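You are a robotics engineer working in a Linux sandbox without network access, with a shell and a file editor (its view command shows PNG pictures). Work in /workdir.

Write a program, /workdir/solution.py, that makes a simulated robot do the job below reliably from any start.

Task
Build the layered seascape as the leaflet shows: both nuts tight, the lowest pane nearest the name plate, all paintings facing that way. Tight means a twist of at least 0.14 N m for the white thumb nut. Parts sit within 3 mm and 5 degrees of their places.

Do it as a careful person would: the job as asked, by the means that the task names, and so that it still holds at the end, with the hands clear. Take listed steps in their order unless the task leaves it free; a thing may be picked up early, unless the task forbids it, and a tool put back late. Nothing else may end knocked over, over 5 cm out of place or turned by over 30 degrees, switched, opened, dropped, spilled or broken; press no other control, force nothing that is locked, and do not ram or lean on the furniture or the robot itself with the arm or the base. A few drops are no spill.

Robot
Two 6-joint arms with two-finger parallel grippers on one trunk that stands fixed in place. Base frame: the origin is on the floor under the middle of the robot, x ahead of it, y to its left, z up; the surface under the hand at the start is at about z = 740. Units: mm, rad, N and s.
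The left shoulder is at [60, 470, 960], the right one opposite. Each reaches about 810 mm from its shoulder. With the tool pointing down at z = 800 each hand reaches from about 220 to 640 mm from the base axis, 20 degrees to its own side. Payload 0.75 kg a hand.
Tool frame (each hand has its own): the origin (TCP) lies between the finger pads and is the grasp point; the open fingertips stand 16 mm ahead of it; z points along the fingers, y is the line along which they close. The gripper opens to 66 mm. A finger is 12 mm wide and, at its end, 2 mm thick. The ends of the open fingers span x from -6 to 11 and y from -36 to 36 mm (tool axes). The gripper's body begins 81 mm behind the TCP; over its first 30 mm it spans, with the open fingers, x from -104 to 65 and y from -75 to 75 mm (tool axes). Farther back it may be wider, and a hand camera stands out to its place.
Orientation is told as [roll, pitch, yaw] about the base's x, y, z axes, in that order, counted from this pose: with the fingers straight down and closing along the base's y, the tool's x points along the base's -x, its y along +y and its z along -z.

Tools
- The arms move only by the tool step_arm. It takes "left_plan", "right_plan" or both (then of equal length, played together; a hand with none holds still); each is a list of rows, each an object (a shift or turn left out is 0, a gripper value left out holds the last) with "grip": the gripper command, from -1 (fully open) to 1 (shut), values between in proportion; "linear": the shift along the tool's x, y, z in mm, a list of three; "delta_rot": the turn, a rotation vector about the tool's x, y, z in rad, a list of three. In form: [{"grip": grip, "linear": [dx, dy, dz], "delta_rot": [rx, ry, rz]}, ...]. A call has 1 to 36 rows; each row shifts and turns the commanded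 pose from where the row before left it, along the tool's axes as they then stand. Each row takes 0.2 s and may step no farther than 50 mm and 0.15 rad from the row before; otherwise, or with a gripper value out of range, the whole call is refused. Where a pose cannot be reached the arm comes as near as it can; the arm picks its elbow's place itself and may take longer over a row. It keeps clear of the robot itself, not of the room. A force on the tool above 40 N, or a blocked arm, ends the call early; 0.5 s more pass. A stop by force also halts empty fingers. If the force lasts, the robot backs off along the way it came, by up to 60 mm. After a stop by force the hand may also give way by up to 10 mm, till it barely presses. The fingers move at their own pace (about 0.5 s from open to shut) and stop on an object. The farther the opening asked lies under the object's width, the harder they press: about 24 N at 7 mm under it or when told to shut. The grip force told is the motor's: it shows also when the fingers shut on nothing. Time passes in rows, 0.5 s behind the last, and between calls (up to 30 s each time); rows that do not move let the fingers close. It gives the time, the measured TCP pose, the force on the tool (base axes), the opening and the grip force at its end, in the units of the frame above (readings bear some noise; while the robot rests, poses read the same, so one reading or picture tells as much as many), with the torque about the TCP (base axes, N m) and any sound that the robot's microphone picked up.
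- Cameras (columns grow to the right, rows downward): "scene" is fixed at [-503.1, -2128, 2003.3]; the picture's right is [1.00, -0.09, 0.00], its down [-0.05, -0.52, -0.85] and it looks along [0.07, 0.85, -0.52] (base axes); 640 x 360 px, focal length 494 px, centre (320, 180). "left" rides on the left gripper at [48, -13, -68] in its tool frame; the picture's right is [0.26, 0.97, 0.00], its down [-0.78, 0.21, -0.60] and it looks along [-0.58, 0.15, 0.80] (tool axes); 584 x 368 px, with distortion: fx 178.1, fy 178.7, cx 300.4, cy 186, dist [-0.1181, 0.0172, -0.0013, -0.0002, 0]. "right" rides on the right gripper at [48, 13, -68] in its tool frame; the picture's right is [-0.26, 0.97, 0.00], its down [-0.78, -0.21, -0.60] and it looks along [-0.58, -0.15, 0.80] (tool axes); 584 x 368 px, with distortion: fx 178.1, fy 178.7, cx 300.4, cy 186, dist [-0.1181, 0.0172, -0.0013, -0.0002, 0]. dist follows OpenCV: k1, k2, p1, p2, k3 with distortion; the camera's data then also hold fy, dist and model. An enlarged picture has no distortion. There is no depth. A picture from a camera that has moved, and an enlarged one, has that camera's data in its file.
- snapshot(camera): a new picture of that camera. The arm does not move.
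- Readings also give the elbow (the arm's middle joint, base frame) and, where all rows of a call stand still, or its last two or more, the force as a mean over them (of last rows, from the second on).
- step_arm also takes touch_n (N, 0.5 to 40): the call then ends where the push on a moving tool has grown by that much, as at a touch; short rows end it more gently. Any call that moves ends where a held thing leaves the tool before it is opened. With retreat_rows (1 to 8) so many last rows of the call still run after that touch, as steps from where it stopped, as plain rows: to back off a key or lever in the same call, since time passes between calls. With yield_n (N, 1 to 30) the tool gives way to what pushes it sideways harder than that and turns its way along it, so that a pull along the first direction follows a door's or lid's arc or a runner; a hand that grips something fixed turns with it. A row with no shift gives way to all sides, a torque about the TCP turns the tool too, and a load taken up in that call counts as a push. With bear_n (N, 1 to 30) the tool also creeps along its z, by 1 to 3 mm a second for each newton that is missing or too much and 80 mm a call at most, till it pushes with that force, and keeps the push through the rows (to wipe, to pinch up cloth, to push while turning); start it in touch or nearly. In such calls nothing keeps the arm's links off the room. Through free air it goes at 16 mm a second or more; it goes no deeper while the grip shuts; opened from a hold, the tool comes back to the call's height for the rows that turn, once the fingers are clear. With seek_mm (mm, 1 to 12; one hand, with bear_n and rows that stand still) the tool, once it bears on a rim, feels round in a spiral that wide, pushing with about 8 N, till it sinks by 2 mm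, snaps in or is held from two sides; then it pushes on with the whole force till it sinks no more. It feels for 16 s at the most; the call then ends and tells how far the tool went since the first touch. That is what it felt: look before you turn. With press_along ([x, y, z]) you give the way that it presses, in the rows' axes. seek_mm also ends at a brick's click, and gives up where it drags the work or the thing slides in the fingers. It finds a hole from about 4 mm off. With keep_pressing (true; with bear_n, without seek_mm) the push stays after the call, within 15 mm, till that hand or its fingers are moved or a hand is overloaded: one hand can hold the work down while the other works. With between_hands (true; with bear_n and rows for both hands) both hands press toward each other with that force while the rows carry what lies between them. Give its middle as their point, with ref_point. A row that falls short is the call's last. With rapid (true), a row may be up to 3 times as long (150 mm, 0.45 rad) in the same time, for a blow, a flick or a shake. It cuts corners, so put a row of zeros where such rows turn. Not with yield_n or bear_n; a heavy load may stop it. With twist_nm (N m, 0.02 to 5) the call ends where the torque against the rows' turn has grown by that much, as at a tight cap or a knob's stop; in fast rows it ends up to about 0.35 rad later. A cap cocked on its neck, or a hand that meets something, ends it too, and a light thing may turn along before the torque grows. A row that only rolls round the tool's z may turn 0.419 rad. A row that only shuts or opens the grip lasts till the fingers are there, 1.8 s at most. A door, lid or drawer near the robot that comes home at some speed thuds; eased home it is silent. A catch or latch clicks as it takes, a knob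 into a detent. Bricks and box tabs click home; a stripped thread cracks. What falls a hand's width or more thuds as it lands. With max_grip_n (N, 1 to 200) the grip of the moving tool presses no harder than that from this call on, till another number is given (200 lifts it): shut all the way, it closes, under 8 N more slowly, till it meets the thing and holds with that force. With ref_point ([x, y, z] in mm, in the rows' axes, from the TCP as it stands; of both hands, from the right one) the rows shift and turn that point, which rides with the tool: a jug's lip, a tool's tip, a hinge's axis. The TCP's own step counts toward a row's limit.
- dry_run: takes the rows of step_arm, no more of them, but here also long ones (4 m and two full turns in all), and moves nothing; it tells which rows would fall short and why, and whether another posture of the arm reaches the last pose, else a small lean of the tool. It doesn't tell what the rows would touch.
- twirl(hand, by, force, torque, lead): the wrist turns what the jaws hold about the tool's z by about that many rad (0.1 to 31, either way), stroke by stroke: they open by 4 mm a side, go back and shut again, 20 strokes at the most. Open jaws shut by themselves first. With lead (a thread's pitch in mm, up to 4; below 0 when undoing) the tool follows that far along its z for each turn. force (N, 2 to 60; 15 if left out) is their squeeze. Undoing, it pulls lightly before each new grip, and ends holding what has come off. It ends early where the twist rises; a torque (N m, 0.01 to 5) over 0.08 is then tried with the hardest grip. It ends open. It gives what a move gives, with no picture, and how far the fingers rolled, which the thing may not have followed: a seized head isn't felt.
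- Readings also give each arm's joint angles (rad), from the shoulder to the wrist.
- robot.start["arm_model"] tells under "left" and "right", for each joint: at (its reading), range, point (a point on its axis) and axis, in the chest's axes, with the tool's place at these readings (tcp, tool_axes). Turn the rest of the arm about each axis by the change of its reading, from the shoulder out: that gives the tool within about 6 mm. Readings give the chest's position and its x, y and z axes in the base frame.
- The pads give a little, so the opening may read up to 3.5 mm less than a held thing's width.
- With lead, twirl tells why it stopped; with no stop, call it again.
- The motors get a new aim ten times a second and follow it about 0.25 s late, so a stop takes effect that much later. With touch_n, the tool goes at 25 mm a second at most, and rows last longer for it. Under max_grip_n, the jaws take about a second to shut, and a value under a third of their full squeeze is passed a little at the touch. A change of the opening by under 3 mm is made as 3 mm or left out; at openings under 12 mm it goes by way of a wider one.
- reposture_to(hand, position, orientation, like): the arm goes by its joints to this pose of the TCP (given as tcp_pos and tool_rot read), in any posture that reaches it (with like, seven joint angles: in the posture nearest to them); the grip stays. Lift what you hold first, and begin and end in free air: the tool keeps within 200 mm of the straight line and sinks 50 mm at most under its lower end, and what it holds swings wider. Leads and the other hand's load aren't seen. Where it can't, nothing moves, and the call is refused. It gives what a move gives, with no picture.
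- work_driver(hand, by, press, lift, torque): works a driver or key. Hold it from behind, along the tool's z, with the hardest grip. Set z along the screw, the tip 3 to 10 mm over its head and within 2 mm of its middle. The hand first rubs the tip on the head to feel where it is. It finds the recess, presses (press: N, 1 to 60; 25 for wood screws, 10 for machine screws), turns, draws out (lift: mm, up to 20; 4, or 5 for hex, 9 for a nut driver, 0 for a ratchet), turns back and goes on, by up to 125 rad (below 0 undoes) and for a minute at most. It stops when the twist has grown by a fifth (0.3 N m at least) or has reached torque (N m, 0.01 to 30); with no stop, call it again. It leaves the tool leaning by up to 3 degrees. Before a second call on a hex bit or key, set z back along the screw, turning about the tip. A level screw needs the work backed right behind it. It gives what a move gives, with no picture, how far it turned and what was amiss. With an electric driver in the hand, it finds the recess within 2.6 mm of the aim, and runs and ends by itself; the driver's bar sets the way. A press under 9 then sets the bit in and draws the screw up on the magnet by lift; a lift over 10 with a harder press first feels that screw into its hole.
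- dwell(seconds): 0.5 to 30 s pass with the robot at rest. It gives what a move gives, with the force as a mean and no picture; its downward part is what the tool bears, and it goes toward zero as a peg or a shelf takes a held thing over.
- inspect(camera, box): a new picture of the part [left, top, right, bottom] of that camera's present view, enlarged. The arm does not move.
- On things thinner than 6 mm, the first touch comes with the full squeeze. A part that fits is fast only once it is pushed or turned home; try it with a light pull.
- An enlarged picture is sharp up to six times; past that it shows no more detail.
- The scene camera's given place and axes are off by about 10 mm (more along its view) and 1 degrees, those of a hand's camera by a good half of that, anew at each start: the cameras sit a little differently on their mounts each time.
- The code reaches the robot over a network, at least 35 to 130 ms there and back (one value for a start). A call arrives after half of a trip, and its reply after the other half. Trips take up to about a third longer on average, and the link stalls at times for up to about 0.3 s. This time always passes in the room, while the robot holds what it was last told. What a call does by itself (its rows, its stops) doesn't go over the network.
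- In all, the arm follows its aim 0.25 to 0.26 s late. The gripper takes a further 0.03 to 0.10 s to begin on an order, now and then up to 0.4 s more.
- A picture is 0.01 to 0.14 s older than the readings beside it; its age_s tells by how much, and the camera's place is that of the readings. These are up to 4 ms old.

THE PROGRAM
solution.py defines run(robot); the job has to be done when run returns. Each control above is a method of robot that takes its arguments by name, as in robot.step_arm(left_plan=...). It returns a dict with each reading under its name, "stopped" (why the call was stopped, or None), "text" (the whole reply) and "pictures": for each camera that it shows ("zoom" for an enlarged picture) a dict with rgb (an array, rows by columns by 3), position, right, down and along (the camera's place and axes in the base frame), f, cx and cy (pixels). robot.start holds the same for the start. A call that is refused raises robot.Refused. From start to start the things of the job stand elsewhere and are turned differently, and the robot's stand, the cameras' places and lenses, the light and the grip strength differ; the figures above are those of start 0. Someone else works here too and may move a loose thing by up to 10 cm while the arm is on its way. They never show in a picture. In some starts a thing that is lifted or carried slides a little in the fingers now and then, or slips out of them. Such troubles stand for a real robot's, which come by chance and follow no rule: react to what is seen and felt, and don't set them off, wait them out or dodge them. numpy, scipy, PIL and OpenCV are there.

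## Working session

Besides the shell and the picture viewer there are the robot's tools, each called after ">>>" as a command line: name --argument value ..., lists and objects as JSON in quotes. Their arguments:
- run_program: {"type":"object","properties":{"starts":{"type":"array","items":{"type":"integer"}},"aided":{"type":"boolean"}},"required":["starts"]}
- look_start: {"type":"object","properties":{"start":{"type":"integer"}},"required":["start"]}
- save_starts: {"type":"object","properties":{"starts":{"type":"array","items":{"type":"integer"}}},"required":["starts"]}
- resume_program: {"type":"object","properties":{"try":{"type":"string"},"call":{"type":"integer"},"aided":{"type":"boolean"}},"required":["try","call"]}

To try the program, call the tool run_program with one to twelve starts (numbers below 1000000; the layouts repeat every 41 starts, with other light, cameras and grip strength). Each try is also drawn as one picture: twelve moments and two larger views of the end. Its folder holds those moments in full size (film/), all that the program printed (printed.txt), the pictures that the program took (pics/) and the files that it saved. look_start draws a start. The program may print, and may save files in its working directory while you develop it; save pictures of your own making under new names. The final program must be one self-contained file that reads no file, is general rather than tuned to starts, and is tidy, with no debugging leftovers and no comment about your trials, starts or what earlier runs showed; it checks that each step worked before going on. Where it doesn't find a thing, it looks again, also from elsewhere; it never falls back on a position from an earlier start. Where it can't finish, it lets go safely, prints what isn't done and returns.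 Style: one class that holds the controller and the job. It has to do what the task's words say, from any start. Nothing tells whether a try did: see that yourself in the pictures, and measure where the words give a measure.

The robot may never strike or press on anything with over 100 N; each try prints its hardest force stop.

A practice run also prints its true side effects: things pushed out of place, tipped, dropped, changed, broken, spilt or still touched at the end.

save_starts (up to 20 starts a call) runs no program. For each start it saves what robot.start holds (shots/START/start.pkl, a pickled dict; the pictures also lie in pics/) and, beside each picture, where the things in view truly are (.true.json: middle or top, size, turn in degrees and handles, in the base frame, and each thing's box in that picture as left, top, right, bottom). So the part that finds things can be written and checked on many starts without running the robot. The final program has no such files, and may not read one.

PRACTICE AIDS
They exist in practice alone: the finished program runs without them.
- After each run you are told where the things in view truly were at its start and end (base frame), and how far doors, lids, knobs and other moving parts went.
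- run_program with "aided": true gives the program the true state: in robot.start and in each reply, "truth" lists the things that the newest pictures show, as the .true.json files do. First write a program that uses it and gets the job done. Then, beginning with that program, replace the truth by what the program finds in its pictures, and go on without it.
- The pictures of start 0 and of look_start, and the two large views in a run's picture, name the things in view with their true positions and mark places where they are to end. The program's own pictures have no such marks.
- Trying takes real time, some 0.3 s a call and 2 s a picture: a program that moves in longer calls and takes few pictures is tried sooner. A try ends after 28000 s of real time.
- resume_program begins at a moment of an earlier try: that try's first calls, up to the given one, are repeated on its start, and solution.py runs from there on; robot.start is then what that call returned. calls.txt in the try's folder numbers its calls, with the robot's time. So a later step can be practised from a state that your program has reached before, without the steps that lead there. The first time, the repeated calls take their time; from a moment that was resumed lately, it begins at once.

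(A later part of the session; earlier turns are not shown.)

```bash
cd /workdir && wc -l src/*.py
```

```text
  175 src/a_geom.py
  361 src/b_shapes.py
  298 src/c_core.py
  197 src/d_motion.py
  160 src/e_find.py
   87 src/f_plan.py
  356 src/g_skill.py
 1634 total
```

```bash
cd /workdir && cat src/a_geom.py src/b_shapes.py
```

```text
"""Builds the layered seascape: light bar, rails, thumb nuts, then the panes.

The hand cameras fit edge models of the parts. One Kalman filter holds the
errors of both arms and the poses of all parts, so that every picture also
calibrates the arm that took it. Units are mm and rad; poses are 4 x 4
matrices, and the geometry helpers work on stacks of them.
"""
import itertools
from types import SimpleNamespace as Record

import cv2
import numpy as np
from numpy import degrees, pi, radians
from numpy.linalg import inv, norm
from scipy.spatial import ConvexHull, KDTree
from scipy.spatial.transform import Rotation

X, Y, Z = np.eye(3)
SIDE = {"left": 1, "right": -1}
OTHER = {"left": "right", "right": "left"}
DOWN = np.diag([-1.0, 1, -1, 1])            # the tool at roll = pitch = yaw = 0
FLOOR = 750.0                               # top of the felt board
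TABLE = 740.0


# ---------------------------------------------------------------- geometry

def pose(turn=(0, 0, 0), shift=(0, 0, 0)):
    """The pose with this rotation vector and this position."""
    turn, shift = np.broadcast_arrays(np.asarray(turn, float), np.asarray(shift, float))
    M = np.zeros(turn.shape[:-1] + (4, 4))
    M[..., :3, :3] = Rotation.from_rotvec(turn.reshape(-1, 3).copy()).as_matrix().reshape(turn.shape + (3,))
    M[..., :3, 3], M[..., 3, 3] = shift, 1
    return M


def spin(axis, angle):
    return pose(np.multiply.outer(angle, axis))


def move(shift):
    return pose(shift=shift)


def twist(M):
    """Rotation vector and position of a pose, as six numbers."""
    turn = Rotation.from_matrix(M[..., :3, :3].reshape(-1, 3, 3)).as_rotvec()
    return np.concatenate([turn.reshape(M.shape[:-2] + (3,)), M[..., :3, 3]], -1)


def untwist(t):
    return pose(t[..., :3], t[..., 3:])


def adjoint(M):
    """Turns a small twist about the frame M into one about the frame that M is given in."""
    turn = M[:3, :3]
    return np.block([[turn, np.zeros((3, 3))], [np.cross(M[:3, 3], turn, axis=0), turn]])


def carry(M, points):
    """Points moved by a pose."""
    return np.asarray(points, float) @ np.swapaxes(M[..., :3, :3], -1, -2) + (
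        M[..., None, :3, 3] if np.ndim(points) > 1 else M[..., :3, 3])


def yaw_of(M):
    return np.arctan2(M[..., 1, 0], M[..., 0, 0])


def wrap(angle):
    return (angle + pi) % (2 * pi) - pi


def flat(x, y, yaw, z=FLOOR):
    """The pose of a thing that stands upright."""
    return pose(np.multiply.outer(yaw, Z), np.stack(np.broadcast_arrays(x, y, z), -1))


def line(a, b, step=20):
    """Poses from just after a to b, along a straight line."""
    way = twist(inv(a) @ b)
    count = 1 + int(max(norm(way[3:]), 150 * norm(way[:3])) / step)
    return a @ untwist(np.outer(np.arange(1, count + 1) / count, way))


def reading_pose(reply, hand):
    turn = Rotation.from_euler("xyz", reply[hand + "_tool_rot"]).as_rotvec()
    return pose(turn, reply[hand + "_tcp_pos"]) @ DOWN


# ---------------------------------------------------------------- the arms

AIM_LOW = np.array([-3.04, -1.8, 0.25, -3.04, 0.05, -3.04])
AIM_HIGH = np.array([3.04, 1.215, 3.09, 3.04, 2.19, 3.04])
JOINT_LOW = np.array([-2.0, -1.7, 0.2, -3.0, 0.3, -3.0])            # what plans keep to
JOINT_HIGH = np.array([2.6, 1.19, 2.9, 3.0, 2.16, 3.0])
JOINT_FRICTION = np.array([2.5, 8.0, 7.5, 2.6, 4.5, 3.0]) / 1000
JOINT_GIVE = np.array([0, -3.1, -1.7, -10.0, -6.0, 0]) / 1000       # rad per N m of weight
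WORTH_TURNING = np.array([0.7, 2.5, 2.0, 1.5, 1.5, 1.5]) / 1000     # least move for which a joint reverses
REACH = 598.0                               # shoulder to wrist
UPPER_ARM = np.array([59.55, 0, 300])


def shoulder(hand):
    return np.array([60.0, 470 * SIDE[hand], 960])


def links(hand, q):
    """The frames of the six joints, and last that of the tool."""
    axes = (-SIDE[hand] * Z, Y, Y) + (-SIDE[hand] * Z, Y, -SIDE[hand] * Z)
    steps = (shoulder(hand), 0 * Z, UPPER_ARM, 300 * Z, 0 * Z, 0 * Z)
    frames = [np.eye(4)]
    for k, (axis, step) in enumerate(zip(axes, steps)):
        frames.append(frames[-1] @ pose(np.multiply.outer(q[..., k], axis), step))
    return frames[1:] + [frames[-1] @ move(200 * Z)], axes


def forward(hand, q):
    return links(hand, q)[0][-1]


def stretch(hand, M):
    """Distance from the shoulder to the wrist."""
    return norm(M[..., :3, 3] - 200 * M[..., :3, 2] - shoulder(hand), axis=-1)


def backward(hand, M):
    """Joint angles for a tool pose, elbow up."""
    wrist = M[..., :3, 3] - 200 * M[..., :3, 2] - shoulder(hand)
    upper, crook = norm(UPPER_ARM), np.arctan2(UPPER_ARM[0], UPPER_ARM[2])
    bend = np.arccos(np.clip((norm(wrist, axis=-1) ** 2 - upper ** 2 - 9e4) / (600 * upper), -1, 1))
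    bearing = np.arctan2(wrist[..., 1], wrist[..., 0])
    slope = (np.arctan2(norm(wrist[..., :2], axis=-1), wrist[..., 2])
             - np.arctan2(300 * np.sin(bend), upper + 300 * np.cos(bend)))
    W = spin(Y, -slope - bend) @ spin(Z, -bearing) @ M
    side = SIDE[hand]
    return np.stack([-side * bearing, slope - crook, bend + crook,
                     -side * np.arctan2(W[..., 1, 2], W[..., 0, 2]),
                     np.arccos(np.clip(W[..., 2, 2], -1, 1)),
                     -side * np.arctan2(W[..., 2, 1], -W[..., 2, 0])], -1)


def weight_torques(hand, q):
    """Torque (N m) of the arm's own weight about each joint."""
    frames, axes = links(hand, q)
    masses = ((1, 0.8, UPPER_ARM * 0.6), (2, 0.7, 170 * Z), (5, 0.9, 90 * Z))
    total = np.zeros(np.shape(q))
    for link, mass, centre in masses:
        point = carry(frames[link], centre)
        for k in range(1, min(link, 4) + 1):
            lever = np.cross(point - frames[k][..., :3, 3], -9.8e-3 * mass * Z)
            total[..., k] += ((frames[k][..., :3, :3] @ axes[k]) * lever).sum(-1)
    return total


def within_reach(hand, M):
    """The pose, drawn level toward the shoulder as far as the arm's length asks."""
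    wrist = M[:3, 3] - 200 * M[:3, 2] - shoulder(hand)
    share = np.sqrt(max(REACH ** 2 - wrist[2] ** 2, 0)) / norm(wrist[:2])
    return move(min(share - 1, 0) * wrist * [1, 1, 0]) @ M


def rows_between(hand, a, b, pace=1.0):
    """Rows of step_arm that take the aim from one set of joint angles to another."""
    poses = forward(hand, np.linspace(a, b, 9))
    steps = twist(inv(poses[:-1]) @ poses[1:])
    size = max(norm(steps[:, :3], axis=1).max() / 0.14, norm(steps[:, 3:], axis=1).max() / 46) * 8
    poses = forward(hand, np.linspace(a, b, int(size / pace) + 2))
    return [{"delta_rot": step[:3].tolist(), "linear": step[3:].tolist()}
            for step in twist(inv(poses[:-1]) @ poses[1:])]


def grip_for(opening):
    return float(np.clip(1 - opening / 33, -1, 1))


# ---------------------------------------------------------------- shapes

def box(x0, x1, y0, y1, z0, z1):
    return np.array(list(itertools.product((x0, x1), (y0, y1), (z0, z1))), float)


def rod(x, y, *rings, sides=16):
    """A solid of revolution from its (radius, height) rings."""
    angles = np.arange(sides) * 2 * pi / sides
    return np.array([[x + r * np.cos(a), y + r * np.sin(a), z] for r, z in rings for a in angles])


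def planes_of(corners):
    planes = ConvexHull(corners).equations
    return planes[np.unique(np.round(planes, 4) + 0.0, axis=0, return_index=True)[1]]


def edge_samples(a, b, left, right, step):
    """Rows of point, stretch of edge, and the normals on its two sides."""
    count = max(1, round(norm(b - a) / step))
    return [np.r_[a + (b - a) * (k + 0.5) / count, (b - a) / count, left, right] for k in range(count)]


def model(solids, marks=(), step=2.5, coarse=None):
    """The edges of a union of convex solids, and of marks drawn on level faces.

    The coarse boxes stand for the shape where it hides or hinders something.
    """
    hulls = [planes_of(corners) for corners in solids]
    rows, owner = [], []
    for number, corners in enumerate(solids):
        hull = ConvexHull(corners)
        normals = hull.equations[:, :3]
        for face, corner in itertools.product(range(len(normals)), range(3)):
            beside = hull.neighbors[face, corner]
            if beside > face and normals[face] @ normals[beside] < 0.9999:
                ends = corners[np.delete(hull.simplices[face], corner)]
                rows += edge_samples(*ends, normals[face], normals[beside], step)
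        owner += [number] * (len(rows) - len(owner))
    rows, owner = np.array(rows), np.array(owner)
    angles = (np.arange(24)[:, None] + 0.37) * pi / 12
    across = np.cross(rows[:, 3:6] / norm(rows[:, 3:6], axis=1)[:, None], rows[:, 6:9])
    probes = rows[:, None, :3] + 0.1 * (np.cos(angles) * rows[:, None, 6:9] + np.sin(angles) * across[:, None])
    inside = np.array([(probes @ h[:, :3].T + h[:, 3] < 1e-6).all(2) for h in hulls])
    filled = inside.any(0).sum(1)
    joint = filled > inside[owner, np.arange(len(rows))].sum(1)
    rows[joint, 6:] = 0
    rows = list(rows[~joint | ((filled != 12) & (filled < 23))])
    for outline in marks:
        for a, b in zip(outline, np.roll(outline, -1, 0)):
            rows += edge_samples(a, b, Z, Z, step)
    rows = np.array(rows)
    bend = (rows[:, 6:9] * rows[:, 9:]).sum(1)
    coarse = coarse or [np.vstack(solids)]
    return Record(points=rows[:, :3], along=rows[:, 3:6], left=rows[:, 6:9], right=rows[:, 9:],
                  smooth=(bend > 0.9) & (bend < 0.9999), hulls=hulls,
                  corners=coarse[0], middle=(coarse[0].min(0) + coarse[0].max(0)) / 2,
                  outer=[planes_of(c) for c in coarse], cloud=np.vstack([cloud(c, 2.4 * step) for c in coarse]))


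def joined(shape, part, M):
    """The shape with a part fixed to it at M."""
    turn, back = M[:3, :3].T, inv(M)
    rows = dict(points=carry(M, part.points), cloud=carry(M, part.cloud), smooth=part.smooth,
                along=part.along @ turn, left=part.left @ turn, right=part.right @ turn)
    more = {name: np.concatenate([getattr(shape, name), values]) for name, values in rows.items()}
    for name in ("hulls", "outer"):
        more[name] = getattr(shape, name) + [planes @ back for planes in getattr(part, name)]
    return Record(**{**vars(shape), **more})


def cloud(corners, step):
    """Points all over the faces of a box."""
    low, high = corners.min(0), corners.max(0)
    grid = np.array(list(itertools.product(*(np.linspace(a, b, 2 + int((b - a) / step)) for a, b in zip(low, high)))))
    return grid[((grid == low) | (grid == high)).any(1)]


def hidden(hulls, eye, points):
    """Which points lie behind one of these convex solids."""
    rays = points - eye
    length = norm(rays, axis=1)
    result = np.zeros(len(points), bool)
    for planes in hulls:
        slope = rays @ planes[:, :3].T / length[:, None]
        meet = -(planes[:, :3] @ eye + planes[:, 3] + 0.05) / np.where(abs(slope) < 1e-9, 1e-9, slope)
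        leave = np.minimum(np.where(slope >= 0, meet, np.inf).min(1), length - 0.4)
        result |= np.where(slope < 0, meet, 0).max(1) < leave
    return result


DECK = 22.0                                 # top of the base
CHANNEL_FLOOR = 13.2
PIN_Y = 71.6
STUD_TOP = 56.0
RAIL_HOLE_Y = 6.0
RAIL_HEIGHT = 26.0
NOTCH_FLOOR = 9.0
PITCH = 22.0                                # from notch to notch
PANES = {"sand": 50, "surf": 62, "wave": 74, "boat": 86, "lighthouse": 98, "hill": 110, "sunset": 122}
HOLDERS = [(-200, -275), (-215, 275), (-90, -275), (-130, 275), (-45, 275), (25, -295), (47, 295)]


def base_model():
    """The base, which stands on low feet; its name plate is on the face toward -x."""
    solids, pins = [box(-92, 92, -92, 92, 2.8, CHANNEL_FLOOR)], []
    for s in (1, -1):
        solids += [box(-92, 92, 11.7 * s, 92 * s, CHANNEL_FLOOR, DECK),
                   box(75.8 * s, 92 * s, -11.7, 11.7, CHANNEL_FLOOR, DECK)]
        pins += [rod(x, PIN_Y * s, (3, DECK), (3, DECK + 12.6), (1.9, DECK + 14.2)) for x in (-66, 66)]
        pins.append(rod(0, PIN_Y * s, (2.7, DECK), (2.7, STUD_TOP - 0.8), (1.9, STUD_TOP)))
    return model(solids + pins, coarse=[box(-92, 92, -92, 92, 0, DECK)] + pins)


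def rail_model():
    """A rail; its notches open toward -y."""
    solids = [box(-86, 86, -4.9, 17, 0, RAIL_HEIGHT), box(-86, 86, -16.5, -4.9, 0, NOTCH_FLOOR)]
    tooth = [(8, NOTCH_FLOOR), (8, RAIL_HEIGHT - 4.1), (6.2, RAIL_HEIGHT + 0.06)]
    for middle in (np.arange(8) - 3.5) * PITCH:
        solids.append(np.array([[middle + x * s, y, z] for x, z in tooth for s in (1, -1) for y in (-16.5, -4.9)]))
    return model(solids, [rod(x, RAIL_HOLE_Y, (3.5, RAIL_HEIGHT)) for x in (-66, 0, 66)])


def bar_model():
    lamp = np.array([[-3.2, -3.7, 16], [3.2, -3.7, 16], [3.2, 3.7, 16], [-3.2, 3.7, 16]])
    return model([box(-74.7, 74.7, -10.8, 10.8, 0.2, 15.4)], [lamp + 21.1 * k * X for k in range(-3, 4)],
                 coarse=[box(-75, 75, -11, 11, 0, 16)])


def nut_model():
    """A thumb nut, its open end down. Only its top has a sharp rim."""
    shape = model([rod(0, 0, (7.9, 0), (7.9, 3.1), sides=32),
                   rod(0, 0, (7.9, 3.1), (10.35, 5.3), (10.35, 16.6), (9.1, 18), sides=32)])
    shape.smooth = shape.points[:, 2] < 17.9
    return shape


def pane_model(height):
    """A pane; its painting faces -y."""
    return model([box(-60, 60, -2.5, 2.5, 0, height)])


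def board_model():
    """The felt of the board with the pairs of strips that hold the panes."""
    strips = [box(x + 3.1 * s, x + 10.9 * s, y - 35, y + 35, 0, 11.7) for x, y in HOLDERS for s in (1, -1)]
    return model([box(-273, 273, -378.5, 378.5, -0.5, 0)] + strips, step=4, coarse=strips)


def leaflet_model():
    """The leaflet on its stand; z runs up the sheet."""
    return model([box(0, 12, -210, 210, 0, 300)], step=8)


LEAFLET_ON_BOARD = pose(radians(28) * Y, 76 * X)


def finger_corners(side, opening):
    """The wedge of a finger and the bulge behind it, in the tool frame."""
    waist = [[-13.8, 3.4, -20], [12, 3.4, -20], [15.7, 19, -20], [-12, 19, -20]]
    wedge = np.vstack([box(-1, 9, 0, 1.7, 16.2, 16.2), waist])
    bulge = np.vstack([waist, box(-27, 29, 5, 31, -76, -40)])
    return [(corners + opening / 2 * Y) * [1, side, 1] for corners in (wedge, bulge)]


# The hand in the tool frame: slide, both cameras, wrist.
HAND_SOLIDS = [box(-22, 26, -77, 77, -102, -76), box(20, 66, -26, 26, -92, -64),
               box(-114, -40, -24, 24, -137, -90), box(-42, 42, -42, 42, -245, -102)]
HAND_CLOUD = np.vstack([cloud(corners, 20) for corners in HAND_SOLIDS + [box(-25, 25, -60, 60, -76, 16)]])
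PINCH = np.array([3.0, 0, 9])               # where the pads bear


def hand_solids(opening):
    return finger_corners(1, opening) + finger_corners(-1, opening) + HAND_SOLIDS


def grasps(offsets, heights, turns, leans):
    """Tool poses in a thing's frame. The jaws close level; an upright tool is centred on its own axis."""
    offset, height, turn, lean = (a.ravel() for a in np.meshgrid(offsets, heights, turns, radians(leans)))
    pinch = PINCH - np.outer(lean == 0, PINCH * X)
    return move(np.outer(offset, X) + np.outer(height, Z)) @ spin(Z, turn) @ spin(Y, lean) @ DOWN @ move(-pinch)


def fingers_model(opening):
    """The outlines of the two fingertips."""
    shape = model([finger_corners(side, opening)[0] for side in (1, -1)], step=1.5)
    shape.smooth[:] = True
    near_tip = shape.points[:, 2] > -10
    for field in ("points", "along", "left", "right", "smooth"):
        setattr(shape, field, getattr(shape, field)[near_tip])
    return shape


# ---------------------------------------------------------------- pictures

CLEAR_RAY = np.array([-0.17, 0, 0.985])     # the middle of what a hand camera sees beside the fingers


def project(view, points, lens):
    """Pixels of points given in the camera's frame; lens holds the errors of focal length and centre."""
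    xy = points[..., :2] / np.maximum(points[..., 2:], 1e-3)
    r2 = np.minimum((xy * xy).sum(-1, keepdims=True), 25)
    k1, k2, p1, p2, k3 = view.dist
    a, b = xy[..., :1], xy[..., 1:]
    xy = xy * (1 + r2 * (k1 + r2 * (k2 + r2 * k3))) + np.concatenate(
        [2 * p1 * a * b + p2 * (r2 + 2 * a * a), p1 * (r2 + 2 * b * b) + 2 * p2 * a * b], -1)
    return (xy * (1 + lens[..., :1]) + lens[..., 1:]) * view.focal + view.centre


def sample(image, pixels):
    return cv2.remap(image, pixels[..., 0].astype(np.float32), pixels[..., 1].astype(np.float32),
                     cv2.INTER_LINEAR, borderMode=cv2.BORDER_REPLICATE)


def in_sight(view, points, lens, blockers):
    """Which points of the camera's frame the picture shows."""
    pixels = project(view, points, lens)
    shown = (points[:, 2] > 15) & (pixels > 3).all(1) & (pixels < np.array(view.image.shape[1::-1]) - 4).all(1)
    for hulls, M in blockers:
        back = inv(M)
        shown[shown] = ~hidden(hulls, back[:3, 3], carry(back, points[shown]))
    return shown


def visible_edges(view, shape, M, lens, blockers):
    """The shape's edges in the picture, and how each moves across itself with the pose and the lens."""
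    eye = inv(M)[:3, 3]
    left, right = (((eye - shape.points) * normals).sum(1) >= 0 for normals in (shape.left, shape.right))
    pick = np.flatnonzero(np.where(shape.smooth, left != right, left | right))
    pick = pick[in_sight(view, carry(M, shape.points[pick]), lens, blockers)]
    pick = pick[~hidden(shape.hulls, eye, shape.points[pick])]
    if len(pick) < 8:
        return None
    points = shape.points[pick]
    pixels = project(view, carry(M, points), lens)
    along = project(view, carry(M, points + shape.along[pick]), lens) - pixels
    length = norm(along, axis=1) + 1e-9
    normal = along[:, ::-1] * [1, -1] / length[:, None]
    nudges = np.diag([1e-5] * 3 + [1e-3] * 3 + [1e-5] * 3)
    moved = project(view, carry(M @ untwist(nudges[:, :6]), points), lens + nudges[:, None, 6:])
    return Record(pixels=pixels, normal=normal, weight=np.minimum(length, 6) / 6, pick=pick,
                  slope=((moved - pixels) * normal).sum(2).T / nudges.diagonal())


def edge_peaks(view, edges, reach):
    """Offsets and strengths of the best few picture edges across each model edge."""
    offsets = np.arange(-reach - 1.5, reach + 1.51, 0.5)
    across = edges.pixels[:, None] + offsets[:, None] * edges.normal[:, None]
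    along = (edges.normal[:, ::-1] * [1, -1])[:, None]
    profile = sum(sample(view.image, across + k * along) for k in (-1.5, -0.5, 0.5, 1.5)) / 4
    change = norm(profile[:, 4:] - profile[:, :-4], axis=2)
    before, here, after = change[:, :-2], change[:, 1:-1], change[:, 2:]
    contrast = here / (profile[:, 3:-3].mean(2) + 70)
    strength = np.where((here > before) & (here >= after), np.clip((contrast - 0.025) / 0.12, 0, 1), 0)
    offset = offsets[3:-3] + 0.25 * (before - after) / np.minimum(before - 2 * here + after, -1e-6)
    best = np.argsort(-(strength > 0).astype(float) * contrast, axis=1)[:, :3 + int(reach / 8)]
    return np.take_along_axis(offset, best, 1), np.take_along_axis(strength, best, 1)


def fit_edges(view, shape, M, lens, spread, blockers):
    """Fits a shape expected at M in the camera's frame; spread is the covariance of pose and lens.

    Gives the pose and lens found, the share of the edges that the picture
    bears out, and what the picture alone tells about the nine numbers.
    """
    rng = np.random.default_rng(0)
    prior = inv(spread)
    gone = np.zeros(9)
    for width, starts in ((1.0, 80), (0.3, 24), (0.0, 1), (0.0, 1)):
        edges = visible_edges(view, shape, M, lens, blockers)
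        if edges is None:
            return None
        J = edges.slope
        doubt = width * np.percentile(np.sqrt((J @ spread * J).sum(1)), 80)
        reach = np.clip(round(3 * doubt), 3, 50)
        offset, strength = edge_peaks(view, edges, reach)
        steps = rng.standard_normal((starts, 9)) @ np.linalg.cholesky(spread).T * width
        steps[0] = 0
        for scale in np.geomspace(np.clip(doubt / 2, 1.2, 8), 1.0, 8 if width else 3):
            miss = offset - (steps @ J.T)[:, :, None]
            pull = strength / (1 + (miss / scale) ** 2) ** 2
            miss = np.take_along_axis(miss, pull.argmax(2)[..., None], 2)[..., 0]
            pull = pull.max(2) * edges.weight / scale ** 2
            information = (pull[..., None] * J).transpose(0, 2, 1) @ J
            push = (pull * miss) @ J
            step = np.linalg.solve(information + prior, (push - (steps + gone) @ prior)[..., None])[..., 0]
            steps += step
        miss = offset - (steps @ J.T)[:, :, None]
        support = (strength * np.exp(-(miss / 1.2) ** 2)).max(2) @ edges.weight
        best = np.argmax(support - 0.5 * ((steps + gone) @ prior * (steps + gone)).sum(1))
        M, lens, gone = M @ untwist(steps[best, :6]), lens + steps[best, 6:], gone + steps[best]
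    return Record(pose=M, lens=lens, share=support[0] / edges.weight.sum(), size=edges.weight.sum(),
                  information=information[0], push=push[0] - information[0] @ step[0],
                  surprise=np.sqrt(gone @ prior @ gone))


CELL = 2.5                                  # of the top view of the table
GRID = np.stack(np.meshgrid(np.arange(170, 850, CELL), np.arange(-520, 680, CELL), indexing="ij"), -1)


def warmth(logs):
    return logs[..., 0] - logs[..., 2]


def whiteness(logs):
    return logs[..., 2] - 0.5 * abs(warmth(logs) - 0.1)


def brownness(logs):
    return 0.7 * warmth(logs) - logs[..., 1]


def patches(feature, known, size, gap, yaws, count):
    """Rectangles in a top view where the feature is higher than on all four sides: (contrast, x, y, yaw)."""
    side = int(norm(feature.shape)) + 1
    half, rim = np.array(size) / 2 / CELL, 3
    best, best_yaw = np.full(feature.shape, -9.0), np.zeros(feature.shape)
    for yaw in yaws:
        turn = cv2.getRotationMatrix2D((feature.shape[1] / 2, feature.shape[0] / 2), -degrees(yaw), 1)
        turn[:, 2] += side / 2 - np.array(feature.shape[::-1]) / 2
        layers = cv2.warpAffine(np.dstack([feature * known, known, feature ** 2 * known]).astype(np.float32),
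                                turn, (side, side))
        inner = cv2.blur(layers, tuple(int(h * 0.85) * 2 + 1 for h in half[::-1]))
        mean = inner[..., 0] / (inner[..., 1] + 1e-6)
        rough = np.sqrt(np.maximum(inner[..., 2] / (inner[..., 1] + 1e-6) - mean ** 2, 0))
        steps = []
        for axis in (0, 1):
            kernel = [rim, rim]
            kernel[axis] = int(half[1 - axis]) * 2 + 1
            strip = cv2.blur(layers[..., :2], tuple(kernel))
            for sign in (1, -1):
                beside = np.roll(strip, sign * round(half[axis] + gap / CELL + rim / 2), axis)
                steps.append((mean * beside[..., 1] - beside[..., 0]) / np.maximum(beside[..., 1], 0.5))
        score = (np.min(steps, 0) + np.mean(steps, 0) - rough) / 2 * (inner[..., 1] > 0.5)
        score = cv2.warpAffine(score, turn, feature.shape[::-1], flags=cv2.WARP_INVERSE_MAP | cv2.INTER_LINEAR)
        best_yaw[score > best], best = yaw, np.maximum(best, score)
    found = []
    for _ in range(count):
        cell = np.unravel_index(best.argmax(), best.shape)
        found.append((best[cell], *GRID[cell], best_yaw[cell]))
        best[norm(GRID - GRID[cell], axis=2) < max(size) / 4 + 12] = -9
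    return found


def find_board(warm, known):
    """Where the felt's rim and the holders best fit a top view of warmth."""
    side = np.arange(-270.0, 100, 5)
    rims = [(np.c_[side, 0 * side + 380 * s], [0, s]) for s in (1, -1)]
    rims.append((np.c_[np.full(150, -275.0), np.linspace(-375, 375, 150)], [-1, 0]))
    rims += [(np.c_[np.full(12, x - 11.0), np.linspace(y - 25, y + 25, 12)], [1, 0]) for x, y in HOLDERS]
    warmer, colder = (np.vstack([points + 6 * s * np.array(way) for points, way in rims]) for s in (1, -1))
    warm = np.where(known, np.clip(warm, -0.1, 0.6), 0.25).astype(np.float32)
    best = (-np.inf,)
    for yaw in radians(np.arange(-30, 30.1, 1.5)):
        kernel = np.zeros((401, 401), np.float32)
        for points, sign in ((warmer, 1), (colder, -1)):
            np.add.at(kernel, tuple(np.round(points @ spin(Z, yaw)[:2, :2].T / CELL + 200).astype(int).T), sign)
        score = cv2.filter2D(warm, -1, cv2.GaussianBlur(kernel, (0, 0), 1), borderType=cv2.BORDER_REPLICATE)
        best = max(best, (score.max(), *GRID[np.unravel_index(score.argmax(), score.shape)], yaw))
    return flat(*best[1:])
```

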